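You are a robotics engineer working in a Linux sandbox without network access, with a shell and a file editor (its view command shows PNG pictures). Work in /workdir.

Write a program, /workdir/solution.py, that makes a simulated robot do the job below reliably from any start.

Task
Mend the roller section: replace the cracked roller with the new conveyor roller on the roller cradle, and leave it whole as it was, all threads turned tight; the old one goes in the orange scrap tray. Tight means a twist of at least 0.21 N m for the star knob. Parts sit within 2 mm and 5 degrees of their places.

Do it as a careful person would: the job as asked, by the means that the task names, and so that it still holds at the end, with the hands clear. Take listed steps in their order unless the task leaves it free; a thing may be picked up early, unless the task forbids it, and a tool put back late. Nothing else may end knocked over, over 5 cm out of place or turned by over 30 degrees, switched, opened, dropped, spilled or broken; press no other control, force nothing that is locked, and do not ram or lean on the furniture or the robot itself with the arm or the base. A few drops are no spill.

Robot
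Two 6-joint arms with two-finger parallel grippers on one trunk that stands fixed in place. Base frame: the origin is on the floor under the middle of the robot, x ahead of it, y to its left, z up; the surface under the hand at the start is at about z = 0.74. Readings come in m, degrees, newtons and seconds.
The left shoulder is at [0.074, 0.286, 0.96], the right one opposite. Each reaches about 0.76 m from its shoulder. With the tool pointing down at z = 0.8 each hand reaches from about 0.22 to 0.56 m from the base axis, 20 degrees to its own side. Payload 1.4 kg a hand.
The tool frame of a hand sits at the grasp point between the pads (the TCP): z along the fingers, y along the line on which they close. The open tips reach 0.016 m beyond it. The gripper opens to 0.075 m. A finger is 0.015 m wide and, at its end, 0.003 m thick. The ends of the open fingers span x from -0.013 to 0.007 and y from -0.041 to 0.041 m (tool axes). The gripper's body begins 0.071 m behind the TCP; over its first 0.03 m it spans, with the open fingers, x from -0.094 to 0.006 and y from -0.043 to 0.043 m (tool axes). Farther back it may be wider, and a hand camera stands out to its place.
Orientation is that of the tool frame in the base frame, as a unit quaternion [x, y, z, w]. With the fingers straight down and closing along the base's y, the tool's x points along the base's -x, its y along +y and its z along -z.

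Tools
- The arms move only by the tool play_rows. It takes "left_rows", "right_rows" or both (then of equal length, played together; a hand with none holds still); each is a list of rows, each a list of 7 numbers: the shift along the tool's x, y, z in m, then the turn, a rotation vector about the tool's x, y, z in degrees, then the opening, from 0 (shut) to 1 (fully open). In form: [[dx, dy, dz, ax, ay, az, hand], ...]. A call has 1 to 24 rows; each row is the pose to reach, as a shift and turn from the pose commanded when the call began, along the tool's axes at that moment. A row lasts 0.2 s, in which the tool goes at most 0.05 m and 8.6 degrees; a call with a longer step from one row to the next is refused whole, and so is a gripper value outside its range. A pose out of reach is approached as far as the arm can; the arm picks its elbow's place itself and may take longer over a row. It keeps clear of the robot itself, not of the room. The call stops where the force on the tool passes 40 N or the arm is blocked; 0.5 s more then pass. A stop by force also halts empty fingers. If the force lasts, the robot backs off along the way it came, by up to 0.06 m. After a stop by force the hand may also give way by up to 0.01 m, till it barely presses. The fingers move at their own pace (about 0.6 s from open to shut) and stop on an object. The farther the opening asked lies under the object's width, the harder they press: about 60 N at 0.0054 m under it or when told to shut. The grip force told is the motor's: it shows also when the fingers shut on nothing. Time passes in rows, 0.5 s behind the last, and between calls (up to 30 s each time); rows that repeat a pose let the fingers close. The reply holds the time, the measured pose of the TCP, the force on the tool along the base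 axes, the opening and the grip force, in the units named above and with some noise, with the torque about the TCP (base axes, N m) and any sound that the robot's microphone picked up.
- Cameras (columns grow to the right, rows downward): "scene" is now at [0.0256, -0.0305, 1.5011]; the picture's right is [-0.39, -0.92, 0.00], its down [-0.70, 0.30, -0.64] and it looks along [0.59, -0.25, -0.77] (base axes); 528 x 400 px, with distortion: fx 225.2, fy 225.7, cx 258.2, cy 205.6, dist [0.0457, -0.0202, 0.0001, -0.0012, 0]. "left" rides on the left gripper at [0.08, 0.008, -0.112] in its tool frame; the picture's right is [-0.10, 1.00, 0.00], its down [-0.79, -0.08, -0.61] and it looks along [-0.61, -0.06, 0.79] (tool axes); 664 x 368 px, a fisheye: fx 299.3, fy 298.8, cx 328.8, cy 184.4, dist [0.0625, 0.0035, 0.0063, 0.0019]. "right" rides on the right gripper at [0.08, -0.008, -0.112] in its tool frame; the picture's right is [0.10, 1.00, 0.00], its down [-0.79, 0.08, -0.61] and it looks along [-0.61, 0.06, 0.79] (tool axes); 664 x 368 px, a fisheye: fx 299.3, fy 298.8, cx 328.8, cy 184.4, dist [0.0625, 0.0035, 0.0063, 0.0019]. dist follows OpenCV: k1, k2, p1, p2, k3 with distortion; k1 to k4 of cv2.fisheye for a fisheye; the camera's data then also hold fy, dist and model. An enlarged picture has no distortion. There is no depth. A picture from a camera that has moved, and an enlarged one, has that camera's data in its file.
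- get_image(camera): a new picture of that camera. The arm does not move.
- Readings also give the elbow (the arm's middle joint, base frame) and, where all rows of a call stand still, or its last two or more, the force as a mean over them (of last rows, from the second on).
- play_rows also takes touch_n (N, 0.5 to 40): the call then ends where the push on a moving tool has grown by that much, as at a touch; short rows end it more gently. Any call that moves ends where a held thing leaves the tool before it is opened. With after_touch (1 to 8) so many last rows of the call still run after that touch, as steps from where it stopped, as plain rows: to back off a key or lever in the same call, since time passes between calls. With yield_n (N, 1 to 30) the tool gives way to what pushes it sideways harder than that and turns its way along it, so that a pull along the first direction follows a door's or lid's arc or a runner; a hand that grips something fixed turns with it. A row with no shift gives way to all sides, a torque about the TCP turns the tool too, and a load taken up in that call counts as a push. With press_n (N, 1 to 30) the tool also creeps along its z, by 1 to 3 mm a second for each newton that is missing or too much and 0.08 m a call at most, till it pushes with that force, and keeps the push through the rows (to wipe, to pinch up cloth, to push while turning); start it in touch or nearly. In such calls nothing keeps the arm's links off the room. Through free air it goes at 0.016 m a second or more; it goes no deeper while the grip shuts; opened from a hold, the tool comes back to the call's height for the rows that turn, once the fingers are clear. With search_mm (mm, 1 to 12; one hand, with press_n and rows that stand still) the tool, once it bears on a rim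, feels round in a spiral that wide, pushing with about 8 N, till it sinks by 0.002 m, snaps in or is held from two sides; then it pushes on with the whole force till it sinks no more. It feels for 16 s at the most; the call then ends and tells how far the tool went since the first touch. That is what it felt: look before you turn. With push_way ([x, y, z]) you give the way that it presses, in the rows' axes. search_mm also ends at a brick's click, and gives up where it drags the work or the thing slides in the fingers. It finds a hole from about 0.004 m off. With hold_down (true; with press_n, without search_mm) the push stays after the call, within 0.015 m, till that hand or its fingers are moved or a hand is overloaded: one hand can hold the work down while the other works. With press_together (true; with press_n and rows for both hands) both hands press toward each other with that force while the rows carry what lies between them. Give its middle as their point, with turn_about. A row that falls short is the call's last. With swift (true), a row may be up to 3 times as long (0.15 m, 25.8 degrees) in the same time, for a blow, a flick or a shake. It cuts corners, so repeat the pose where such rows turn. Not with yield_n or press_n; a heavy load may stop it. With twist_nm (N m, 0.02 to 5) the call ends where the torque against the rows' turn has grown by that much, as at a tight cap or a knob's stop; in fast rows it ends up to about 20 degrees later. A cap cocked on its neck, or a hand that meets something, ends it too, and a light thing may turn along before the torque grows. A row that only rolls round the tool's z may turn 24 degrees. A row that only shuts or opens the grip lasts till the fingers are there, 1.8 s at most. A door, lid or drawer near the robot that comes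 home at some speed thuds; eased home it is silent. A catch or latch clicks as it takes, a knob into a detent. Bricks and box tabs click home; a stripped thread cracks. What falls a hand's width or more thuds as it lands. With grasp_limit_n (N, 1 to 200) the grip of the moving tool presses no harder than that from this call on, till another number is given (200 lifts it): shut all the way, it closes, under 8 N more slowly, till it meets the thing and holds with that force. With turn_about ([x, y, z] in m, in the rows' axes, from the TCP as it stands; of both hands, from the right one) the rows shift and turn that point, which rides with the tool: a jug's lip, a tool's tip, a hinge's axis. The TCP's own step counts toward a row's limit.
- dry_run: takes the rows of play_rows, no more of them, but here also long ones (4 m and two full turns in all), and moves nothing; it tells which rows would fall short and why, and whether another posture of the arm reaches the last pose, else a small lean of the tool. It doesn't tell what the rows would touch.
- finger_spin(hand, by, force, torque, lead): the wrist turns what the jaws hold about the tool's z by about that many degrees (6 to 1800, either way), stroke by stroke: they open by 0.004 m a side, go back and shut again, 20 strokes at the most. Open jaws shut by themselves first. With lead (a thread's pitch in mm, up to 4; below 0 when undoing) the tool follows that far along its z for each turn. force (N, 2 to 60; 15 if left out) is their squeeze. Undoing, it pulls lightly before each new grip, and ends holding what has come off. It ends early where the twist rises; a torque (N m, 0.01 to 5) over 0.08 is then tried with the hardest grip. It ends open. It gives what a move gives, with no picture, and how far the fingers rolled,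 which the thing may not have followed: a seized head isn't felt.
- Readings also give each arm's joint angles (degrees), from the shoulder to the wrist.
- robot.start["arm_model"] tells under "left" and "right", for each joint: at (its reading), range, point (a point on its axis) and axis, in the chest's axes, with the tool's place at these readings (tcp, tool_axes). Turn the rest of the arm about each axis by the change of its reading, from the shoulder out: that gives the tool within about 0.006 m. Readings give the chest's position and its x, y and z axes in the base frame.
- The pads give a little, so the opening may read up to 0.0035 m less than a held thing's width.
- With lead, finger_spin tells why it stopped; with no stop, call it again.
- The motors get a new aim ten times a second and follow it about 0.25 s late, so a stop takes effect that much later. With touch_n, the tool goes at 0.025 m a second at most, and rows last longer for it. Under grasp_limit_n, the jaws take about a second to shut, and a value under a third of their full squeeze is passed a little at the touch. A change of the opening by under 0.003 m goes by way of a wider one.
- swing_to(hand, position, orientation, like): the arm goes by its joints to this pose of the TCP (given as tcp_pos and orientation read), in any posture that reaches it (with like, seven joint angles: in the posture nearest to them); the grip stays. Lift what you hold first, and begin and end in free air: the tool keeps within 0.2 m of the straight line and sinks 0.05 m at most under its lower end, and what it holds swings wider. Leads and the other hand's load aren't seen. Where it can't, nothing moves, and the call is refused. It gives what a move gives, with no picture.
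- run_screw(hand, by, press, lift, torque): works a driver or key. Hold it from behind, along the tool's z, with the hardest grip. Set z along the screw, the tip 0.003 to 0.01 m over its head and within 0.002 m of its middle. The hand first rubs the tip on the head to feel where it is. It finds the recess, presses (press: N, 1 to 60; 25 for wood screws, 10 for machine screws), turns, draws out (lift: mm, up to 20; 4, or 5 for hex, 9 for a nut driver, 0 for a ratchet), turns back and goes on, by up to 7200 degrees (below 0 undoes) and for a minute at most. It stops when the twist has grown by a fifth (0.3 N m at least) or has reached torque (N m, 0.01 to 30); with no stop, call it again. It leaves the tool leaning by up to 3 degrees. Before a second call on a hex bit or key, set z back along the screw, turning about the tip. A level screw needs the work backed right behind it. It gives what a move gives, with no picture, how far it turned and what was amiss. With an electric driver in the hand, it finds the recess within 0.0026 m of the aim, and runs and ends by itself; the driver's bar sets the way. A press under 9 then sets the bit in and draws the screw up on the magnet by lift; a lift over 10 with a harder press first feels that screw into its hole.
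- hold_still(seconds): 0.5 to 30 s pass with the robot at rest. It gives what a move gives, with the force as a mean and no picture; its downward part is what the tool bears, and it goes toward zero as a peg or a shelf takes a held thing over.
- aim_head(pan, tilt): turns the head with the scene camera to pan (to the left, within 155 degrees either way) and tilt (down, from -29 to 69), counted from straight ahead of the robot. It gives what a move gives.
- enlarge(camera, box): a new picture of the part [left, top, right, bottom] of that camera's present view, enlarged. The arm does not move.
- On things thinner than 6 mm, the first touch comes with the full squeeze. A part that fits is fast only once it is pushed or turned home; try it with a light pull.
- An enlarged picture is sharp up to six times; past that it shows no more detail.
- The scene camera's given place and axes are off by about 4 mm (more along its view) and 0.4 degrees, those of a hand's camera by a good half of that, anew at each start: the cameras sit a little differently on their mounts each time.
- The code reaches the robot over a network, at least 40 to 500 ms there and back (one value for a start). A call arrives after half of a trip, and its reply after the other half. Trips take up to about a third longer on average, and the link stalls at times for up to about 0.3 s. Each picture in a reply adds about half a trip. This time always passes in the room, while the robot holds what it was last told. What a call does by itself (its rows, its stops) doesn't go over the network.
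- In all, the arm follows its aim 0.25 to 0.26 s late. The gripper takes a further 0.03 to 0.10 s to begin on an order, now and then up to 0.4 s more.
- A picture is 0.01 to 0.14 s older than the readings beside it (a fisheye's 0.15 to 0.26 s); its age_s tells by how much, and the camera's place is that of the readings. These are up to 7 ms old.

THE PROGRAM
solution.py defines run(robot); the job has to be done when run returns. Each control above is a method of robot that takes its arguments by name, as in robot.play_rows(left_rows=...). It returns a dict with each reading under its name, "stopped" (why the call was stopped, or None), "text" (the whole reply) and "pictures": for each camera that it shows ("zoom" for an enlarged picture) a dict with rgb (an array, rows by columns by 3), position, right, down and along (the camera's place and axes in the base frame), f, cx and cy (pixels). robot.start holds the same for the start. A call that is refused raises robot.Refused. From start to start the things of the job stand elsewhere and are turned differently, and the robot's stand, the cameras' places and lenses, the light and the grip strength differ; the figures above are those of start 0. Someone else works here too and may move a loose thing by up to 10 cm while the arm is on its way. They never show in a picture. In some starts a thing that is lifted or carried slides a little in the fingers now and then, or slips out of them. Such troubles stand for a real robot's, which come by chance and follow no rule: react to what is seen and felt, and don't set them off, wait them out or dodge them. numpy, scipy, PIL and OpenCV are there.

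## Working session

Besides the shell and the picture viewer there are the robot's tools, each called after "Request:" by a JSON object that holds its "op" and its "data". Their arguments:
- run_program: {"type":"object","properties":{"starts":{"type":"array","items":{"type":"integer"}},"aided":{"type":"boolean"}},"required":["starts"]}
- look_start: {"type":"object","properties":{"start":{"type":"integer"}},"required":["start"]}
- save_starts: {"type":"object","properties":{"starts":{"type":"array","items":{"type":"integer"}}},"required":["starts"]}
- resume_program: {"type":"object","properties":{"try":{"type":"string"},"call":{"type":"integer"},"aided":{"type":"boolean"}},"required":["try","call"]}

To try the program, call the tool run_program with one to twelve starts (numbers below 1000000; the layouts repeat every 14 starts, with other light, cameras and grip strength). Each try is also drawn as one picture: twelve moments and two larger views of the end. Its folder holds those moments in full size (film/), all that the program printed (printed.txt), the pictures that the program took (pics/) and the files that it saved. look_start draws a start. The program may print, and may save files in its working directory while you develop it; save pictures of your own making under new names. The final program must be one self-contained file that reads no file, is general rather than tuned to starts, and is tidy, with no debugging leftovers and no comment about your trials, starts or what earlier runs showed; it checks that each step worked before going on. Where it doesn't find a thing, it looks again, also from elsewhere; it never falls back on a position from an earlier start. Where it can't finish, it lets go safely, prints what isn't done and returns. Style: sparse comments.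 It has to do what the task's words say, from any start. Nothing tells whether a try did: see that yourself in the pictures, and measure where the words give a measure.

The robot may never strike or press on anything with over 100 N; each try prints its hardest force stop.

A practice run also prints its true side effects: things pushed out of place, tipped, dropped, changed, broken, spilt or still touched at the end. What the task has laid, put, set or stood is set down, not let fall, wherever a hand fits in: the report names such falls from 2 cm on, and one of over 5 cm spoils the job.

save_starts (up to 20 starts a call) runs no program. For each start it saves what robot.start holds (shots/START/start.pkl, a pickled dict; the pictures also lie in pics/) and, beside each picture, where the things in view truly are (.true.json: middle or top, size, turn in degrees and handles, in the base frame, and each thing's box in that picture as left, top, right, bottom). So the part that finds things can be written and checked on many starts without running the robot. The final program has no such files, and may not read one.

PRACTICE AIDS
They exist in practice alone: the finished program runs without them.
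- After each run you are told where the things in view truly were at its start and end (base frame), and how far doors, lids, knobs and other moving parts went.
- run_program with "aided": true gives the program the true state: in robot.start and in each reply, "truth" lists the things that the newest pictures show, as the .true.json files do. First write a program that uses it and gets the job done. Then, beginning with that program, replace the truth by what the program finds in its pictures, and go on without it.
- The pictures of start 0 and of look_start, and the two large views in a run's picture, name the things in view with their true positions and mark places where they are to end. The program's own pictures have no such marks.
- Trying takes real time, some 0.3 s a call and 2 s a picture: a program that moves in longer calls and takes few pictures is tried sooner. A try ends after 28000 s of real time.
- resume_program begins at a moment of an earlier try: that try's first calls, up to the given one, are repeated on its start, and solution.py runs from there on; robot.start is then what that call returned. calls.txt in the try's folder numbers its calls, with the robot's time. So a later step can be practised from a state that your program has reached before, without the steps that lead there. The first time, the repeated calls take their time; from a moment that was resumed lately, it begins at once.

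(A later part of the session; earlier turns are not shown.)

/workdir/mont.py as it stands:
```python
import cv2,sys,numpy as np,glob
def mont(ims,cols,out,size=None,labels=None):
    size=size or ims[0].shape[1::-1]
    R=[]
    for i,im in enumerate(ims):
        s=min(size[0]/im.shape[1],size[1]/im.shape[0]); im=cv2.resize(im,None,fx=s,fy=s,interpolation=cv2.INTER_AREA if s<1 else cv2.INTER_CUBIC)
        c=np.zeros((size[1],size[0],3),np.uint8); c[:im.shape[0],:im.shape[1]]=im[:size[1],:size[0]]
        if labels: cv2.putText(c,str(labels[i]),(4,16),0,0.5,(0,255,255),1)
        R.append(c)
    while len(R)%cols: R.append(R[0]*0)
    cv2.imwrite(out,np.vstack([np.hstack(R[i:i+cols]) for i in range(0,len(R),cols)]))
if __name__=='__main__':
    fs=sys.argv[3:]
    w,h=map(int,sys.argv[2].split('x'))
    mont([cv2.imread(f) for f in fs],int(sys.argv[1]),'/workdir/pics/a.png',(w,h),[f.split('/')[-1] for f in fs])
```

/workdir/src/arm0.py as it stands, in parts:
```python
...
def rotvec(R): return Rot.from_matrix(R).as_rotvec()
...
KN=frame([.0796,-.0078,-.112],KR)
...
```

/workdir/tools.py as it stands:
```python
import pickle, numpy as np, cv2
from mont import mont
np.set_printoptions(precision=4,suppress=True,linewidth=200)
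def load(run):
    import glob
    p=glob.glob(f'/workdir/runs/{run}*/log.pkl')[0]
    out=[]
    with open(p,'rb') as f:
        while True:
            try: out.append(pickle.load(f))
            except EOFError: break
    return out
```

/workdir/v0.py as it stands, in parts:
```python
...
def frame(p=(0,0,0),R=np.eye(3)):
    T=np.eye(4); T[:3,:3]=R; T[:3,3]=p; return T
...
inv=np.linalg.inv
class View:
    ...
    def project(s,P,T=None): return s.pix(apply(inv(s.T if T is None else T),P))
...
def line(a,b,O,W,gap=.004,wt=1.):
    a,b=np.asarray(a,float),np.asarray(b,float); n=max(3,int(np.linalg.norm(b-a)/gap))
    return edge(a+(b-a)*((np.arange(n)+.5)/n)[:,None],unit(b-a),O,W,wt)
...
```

View /workdir/pics/a.png

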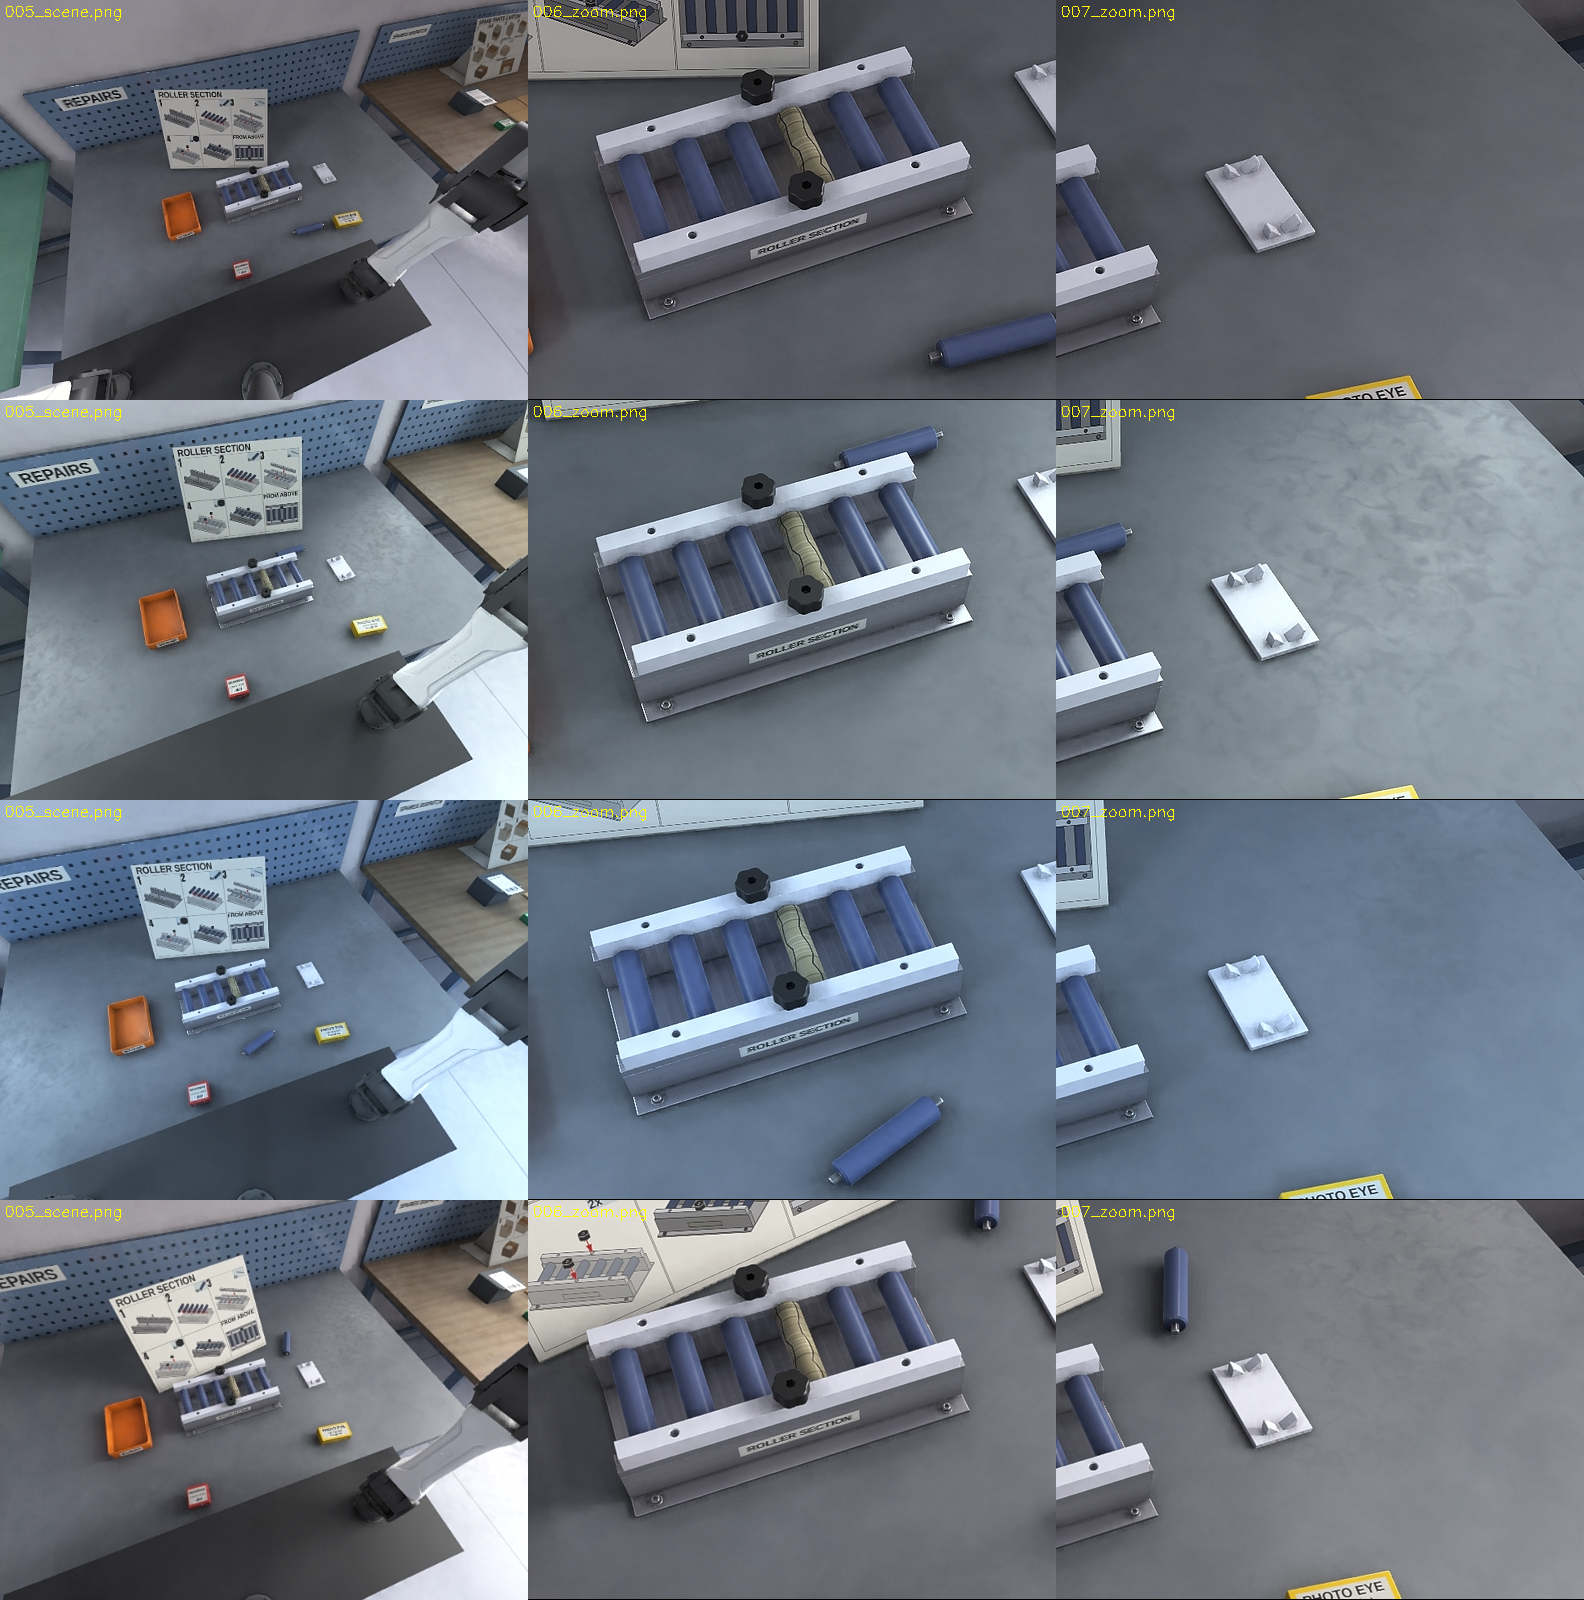

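```bash
cd /workdir && python3 mont.py 5 400x400 $(for s in 0 4 5 7; do ls runs/013_start$s/pics/*zoom.png | sed -n 3,7p; done); cp pics/a.png pics/b.png; python3 mont.py 3 664x368 $(for s in 0 4 7; do ls runs/013_start$s/pics/0[0-3][1-9]_{right,left}.png | sed -n '1,5p'; done | head -12)
```

```text
(no output)
```

View /workdir/pics/b.png

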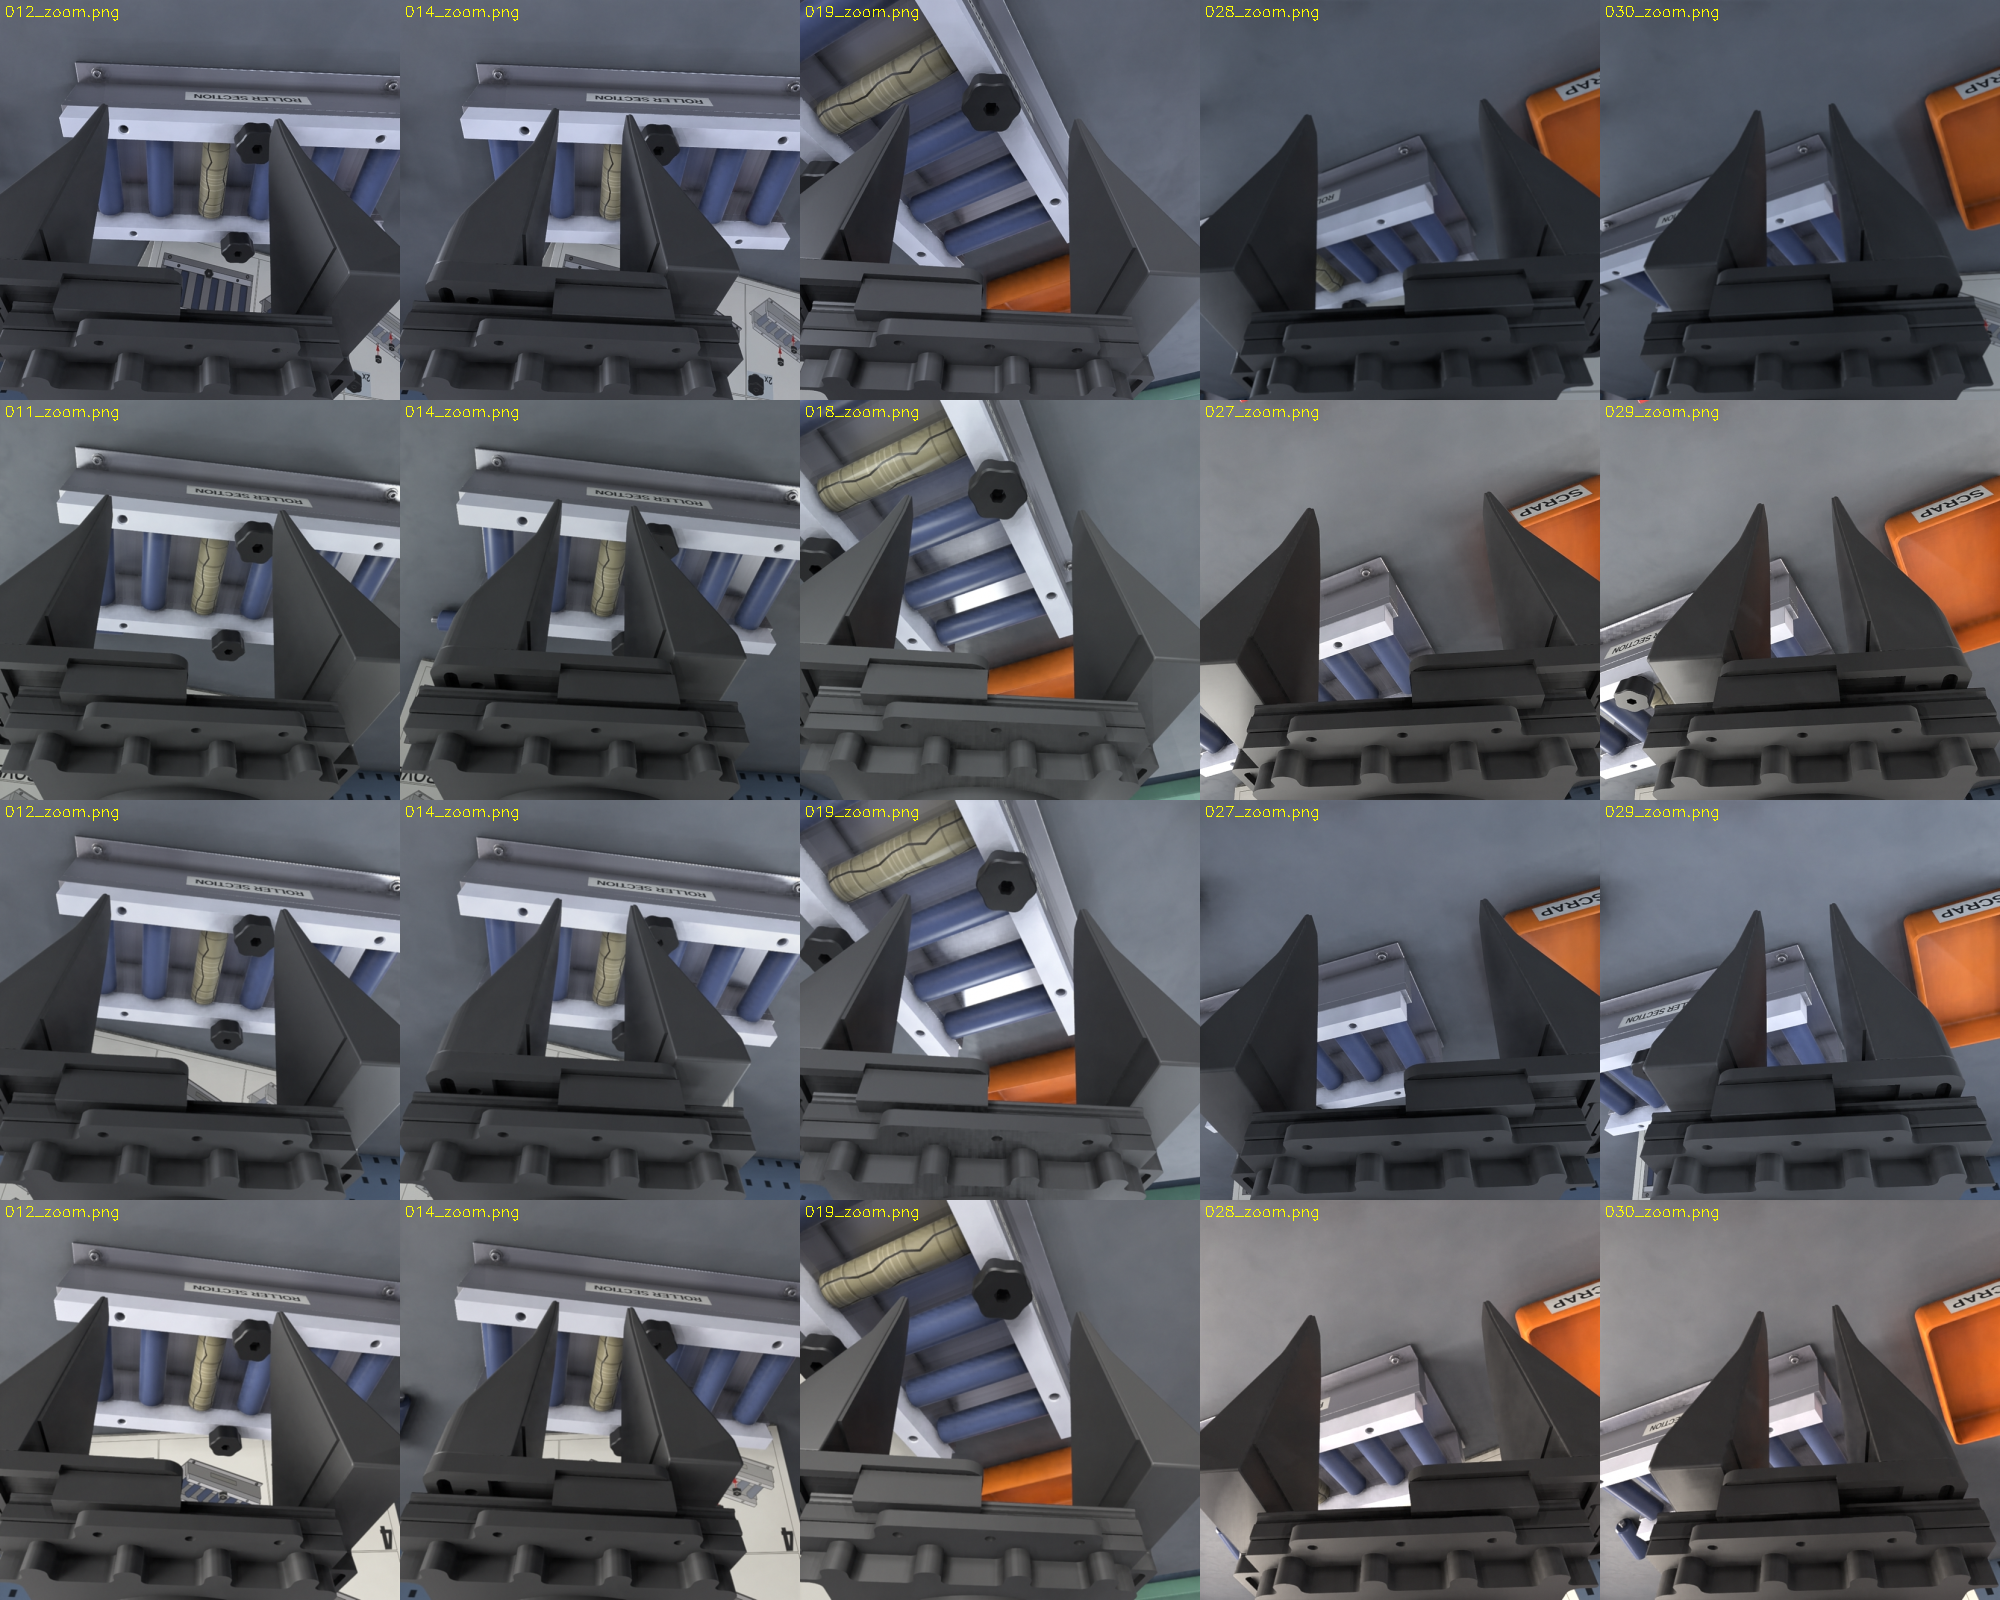

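View /workdir/pics/a.png

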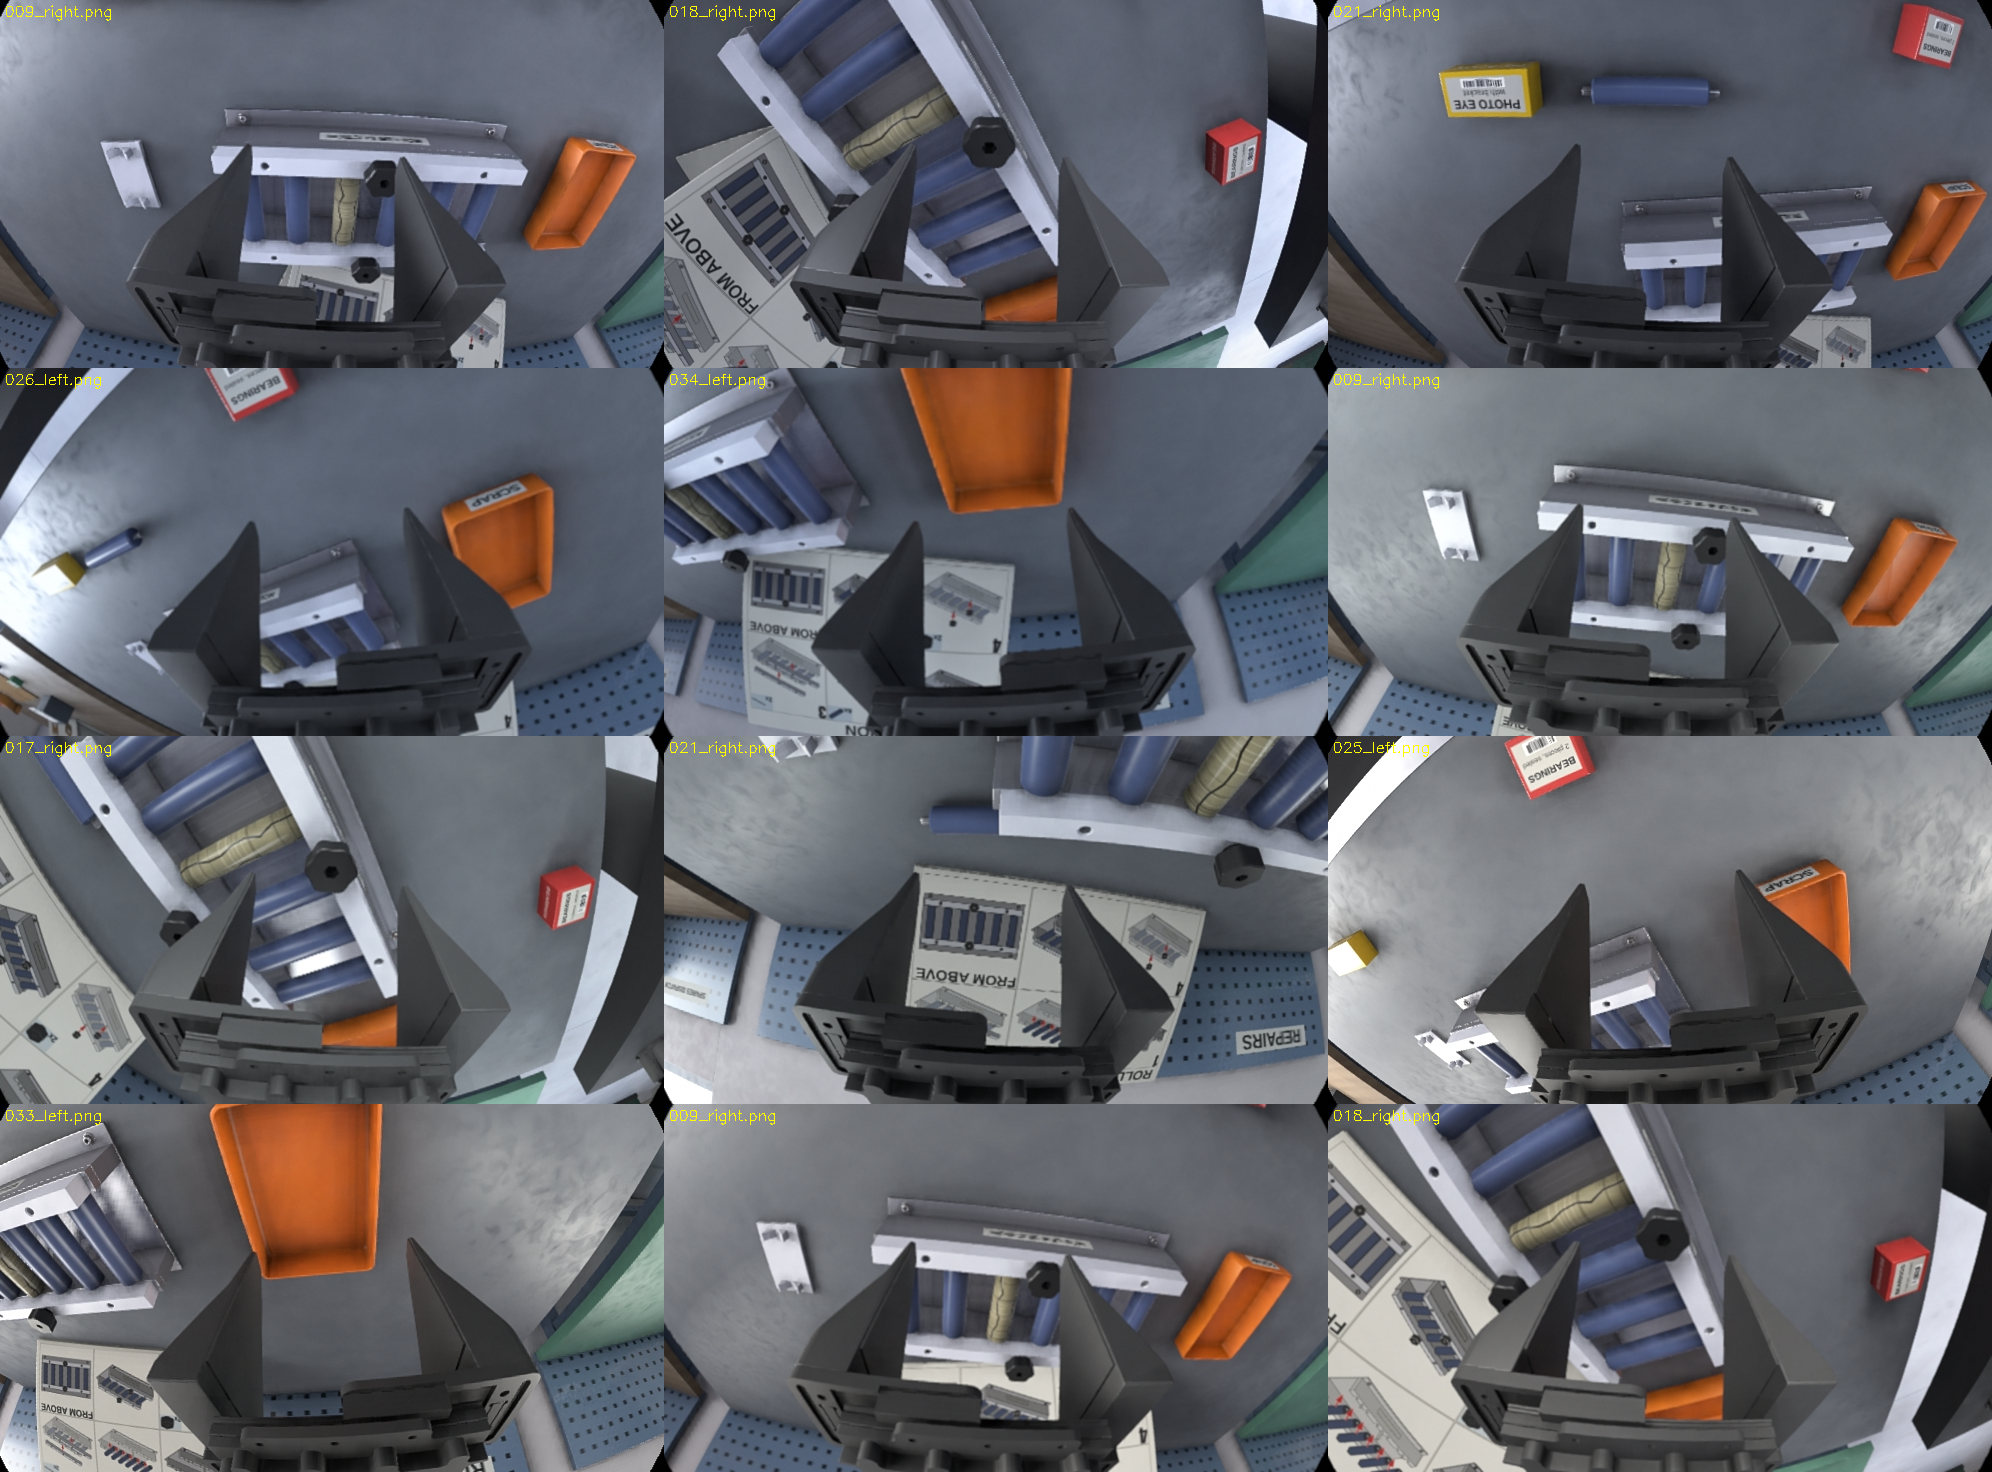

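```bash
cd /workdir && cat > t6.py <<'E'
from tools import *
exec(open('v0.py').read()); exec(open('src/arm0.py').read())
ims=[]
for s in [0,2,3,4,5,6,7,8,9,10,12,13]:
    L=load(f'013_start{s}/'[:-1]+'') if 0 else None
    import pickle
    out=[]
    with open(f'runs/013_start{s}/log.pkl','rb') as f:
        while True:
            try: out.append(pickle.load(f))
            except EOFError: break
    st=out[0][2]
    line_=str(s)
    for h in('right','left'):
        p=st['pictures'][h]; T=frame(st[h+'_tcp_pos'],Rot.from_quat(st[h+'_orientation']).as_matrix()); K=inv(T)@View(p).T
        line_+=' %s %s f %.1f c %.1f %.1f'%((K[:3,3]*1000).round(1),np.degrees(rotvec(K[:3,:3])).round(1),p['f'],p['cx'],p['cy'])
    print(line_)
    zs=[(i,o) for i,(k,kw,o) in enumerate(out) if k=='enlarge' and kw['camera']=='right']
    i,o=zs[1]; v=View(o['pictures']['zoom']); w=out[i-1][2]['right_opening']
    Kz=frame([.0045,-.0036,-.008])@KN
    im=v.rgb[:,:,::-1].copy(); im=cv2.convertScaleAbs(im,alpha=1.6)
    for sg in(-1,1):
        for x,y,z in[(5.3,.7,15.4),(6,2.7,15),(3.7,9.6,-10.6),(-4.7,.6,14.5),(6.7,3.5,-56)]:
            u=v.project(np.array([x,sg*(y+w*500),z])*1e-3,Kz); cv2.circle(im,tuple(int(a) for a in np.rint(u)),2,(0,0,255),-1)
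    ims.append(im[130:560,150:560])
    if s==0: print({k:a for k,a in o['pictures']['zoom'].items() if k!='rgb'})
mont(ims,4,'pics/a.png')
E
python3 t6.py
```

```text
0 [  79.9   -8.7 -112.3] [-30.7 -27.7  81.1] f 299.3 c 328.8 184.4 [  79.9    8.4 -111.3] [-28.4 -31.4  91.9] f 299.3 c 328.8 184.4
{'position': array([ 0.3148, -0.2578,  1.0243]), 'right': array([-0.0955,  0.9954,  0.0007]), 'down': array([0.7857, 0.075 , 0.614 ]), 'along': array([ 0.6111,  0.0592, -0.7894]), 'f': 549.3, 'cx': 323.5, 'cy': 248.0, 'age_s': 0.164}
2 [  80.2   -7.1 -111.9] [-30.6 -27.8  81.1] f 299.3 c 328.8 184.4 [  79.3    8.  -111.2] [-28.5 -31.4  91.7] f 299.3 c 328.8 184.4
3 [  79.4   -8.5 -112.1] [-30.5 -27.7  81. ] f 299.3 c 328.8 184.4 [  80.1    8.2 -111.1] [-28.3 -31.3  91.7] f 299.3 c 328.8 184.4
4 [  79.2   -8.2 -112.1] [-30.6 -27.8  81. ] f 299.3 c 328.8 184.4 [  80.3    7.5 -111.4] [-28.5 -31.4  91.8] f 299.3 c 328.8 184.4
5 [  80.    -7.3 -112.1] [-30.5 -27.8  81.1] f 299.3 c 328.8 184.4 [  79.     8.  -111.8] [-28.4 -31.4  91.8] f 299.3 c 328.8 184.4
6 [  79.    -8.  -111.8] [-30.6 -27.8  81.1] f 299.3 c 328.8 184.4 [  79.8    7.4 -111.4] [-28.5 -31.3  91.8] f 299.3 c 328.8 184.4
7 [  80.1   -7.  -112. ] [-30.6 -27.9  81.1] f 299.3 c 328.8 184.4 [  79.1    8.2 -111.3] [-28.5 -31.5  91.8] f 299.3 c 328.8 184.4
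8 [  79.6   -7.2 -112.1] [-30.5 -27.8  80.9] f 299.3 c 328.8 184.4 [  78.8    7.8 -111.5] [-28.4 -31.4  91.7] f 299.3 c 328.8 184.4
9 [  79.2   -7.3 -112. ] [-30.5 -27.8  81. ] f 299.3 c 328.8 184.4 [  78.9    7.5 -111.3] [-28.4 -31.5  91.7] f 299.3 c 328.8 184.4
10 [  80.1   -8.2 -112.2] [-30.5 -27.8  81.2] f 299.3 c 328.8 184.4 [  79.5    7.9 -111.5] [-28.4 -31.4  91.8] f 299.3 c 328.8 184.4
12 [  79.3   -8.2 -112.1] [-30.6 -27.8  81. ] f 299.3 c 328.8 184.4 [  79.8    7.4 -111.4] [-28.5 -31.3  91.8] f 299.3 c 328.8 184.4
13 [  79.2   -7.7 -112.2] [-30.5 -27.7  81.1] f 299.3 c 328.8 184.4 [  79.1    7.5 -111.3] [-28.5 -31.4  91.8] f 299.3 c 328.8 184.4
```

View /workdir/pics/a.png

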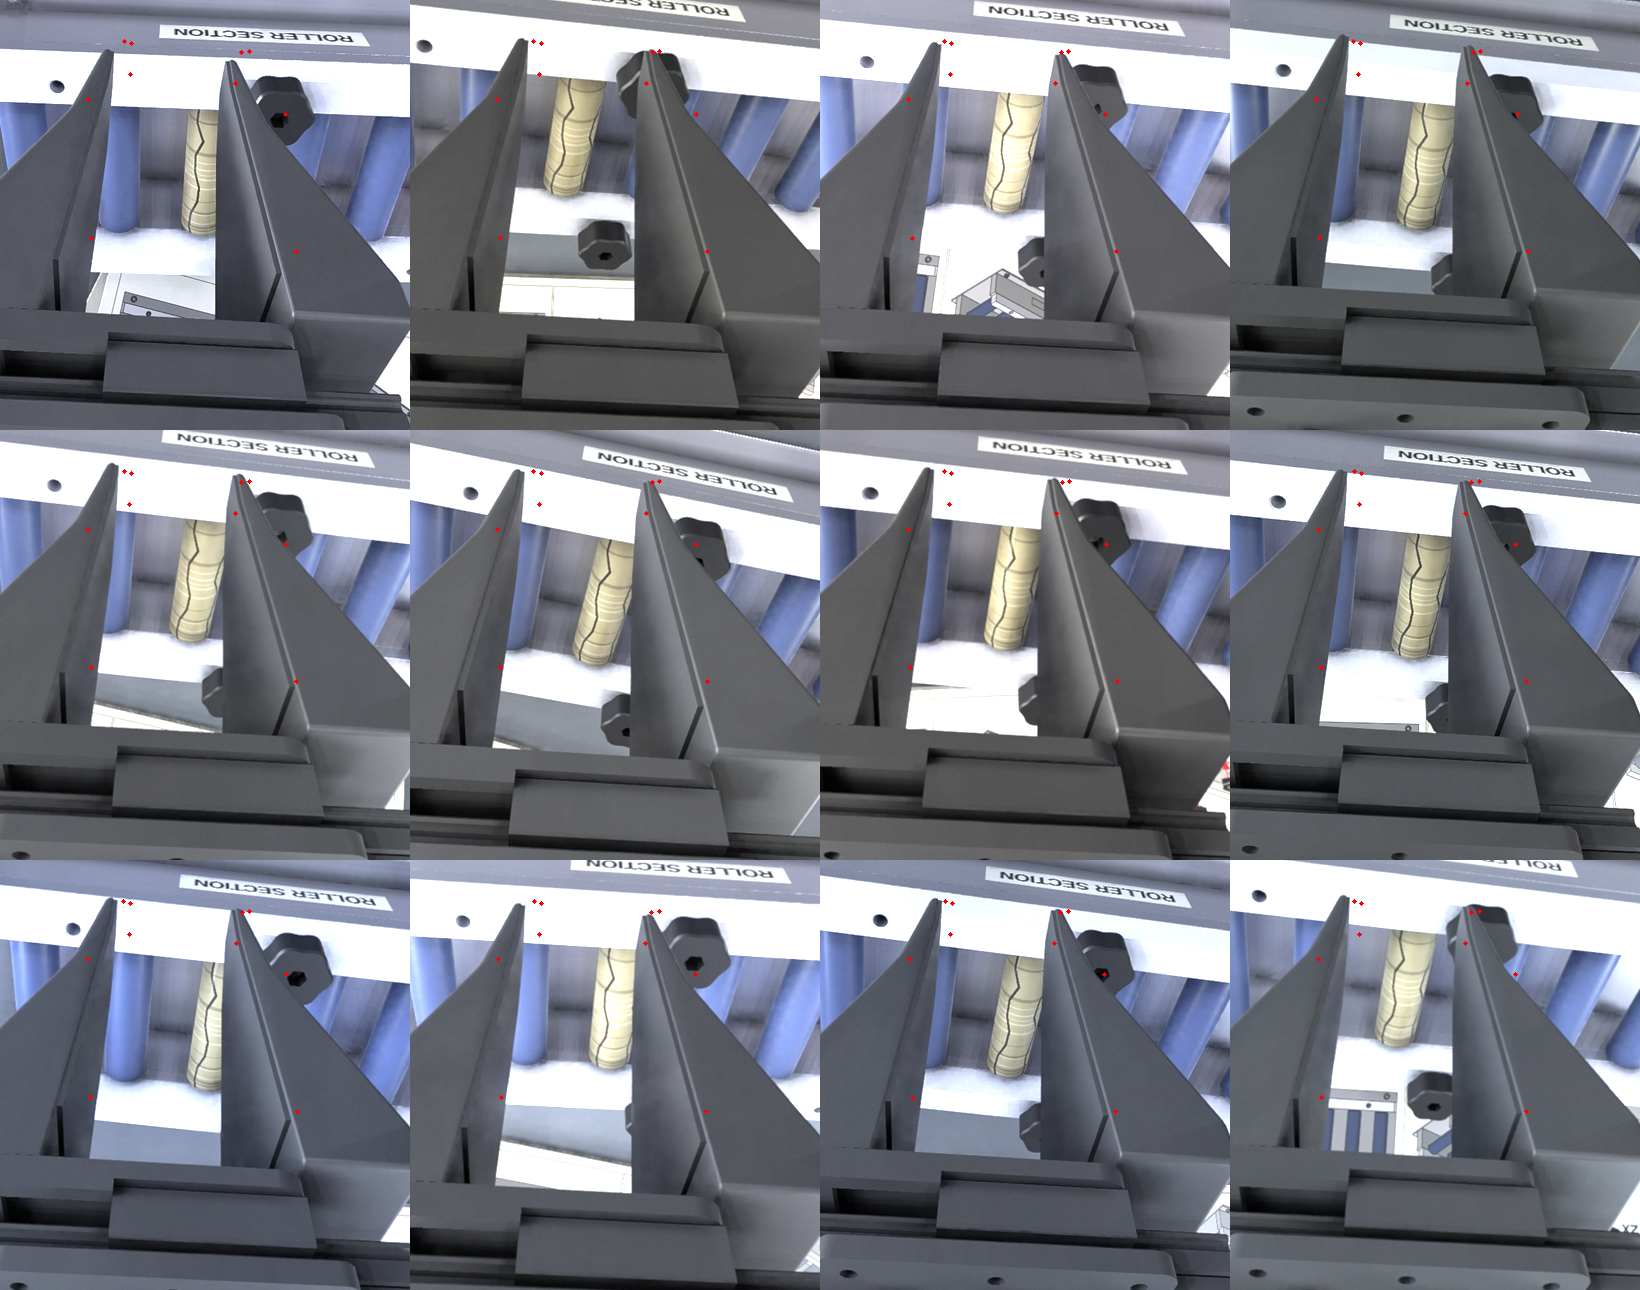

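```bash
cd /workdir && cat > tools.py <<'E'
import pickle, numpy as np, cv2, glob
from mont import mont
np.set_printoptions(precision=4,suppress=True,linewidth=200)
def load(run,s=None):
    p=glob.glob(f'/workdir/runs/{run}*/log.pkl' if s is None else f'/workdir/runs/{run}_start{s}/log.pkl')[0]
    out=[]
    with open(p,'rb') as f:
        while True:
            try: out.append(pickle.load(f))
            except EOFError: break
    return out
E
cat > t7.py <<'E'
from tools import *
L=load('013',4)
zs=[o['pictures']['zoom']['rgb'] for k,kw,o in L if k=='enlarge' and kw['camera']=='left']
ims=[]
for z in zs:
    im=cv2.resize(cv2.convertScaleAbs(z[100:520,:,::-1],alpha=1.4),None,fx=2,fy=2,interpolation=cv2.INTER_CUBIC)
    for x in range(0,664,50): cv2.putText(im,str(x),(2*x,12),0,.4,(0,255,255)); cv2.line(im,(2*x,0),(2*x,840),(0,160,160),1)
    for y in range(100,520,50): cv2.putText(im,str(y),(0,2*(y-100)),0,.4,(0,255,255)); cv2.line(im,(0,2*(y-100)),(1328,2*(y-100)),(0,160,160),1)
    ims.append(im)
mont(ims,1,'pics/a.png')
E
python3 t7.py
```

```text
(no output)
```

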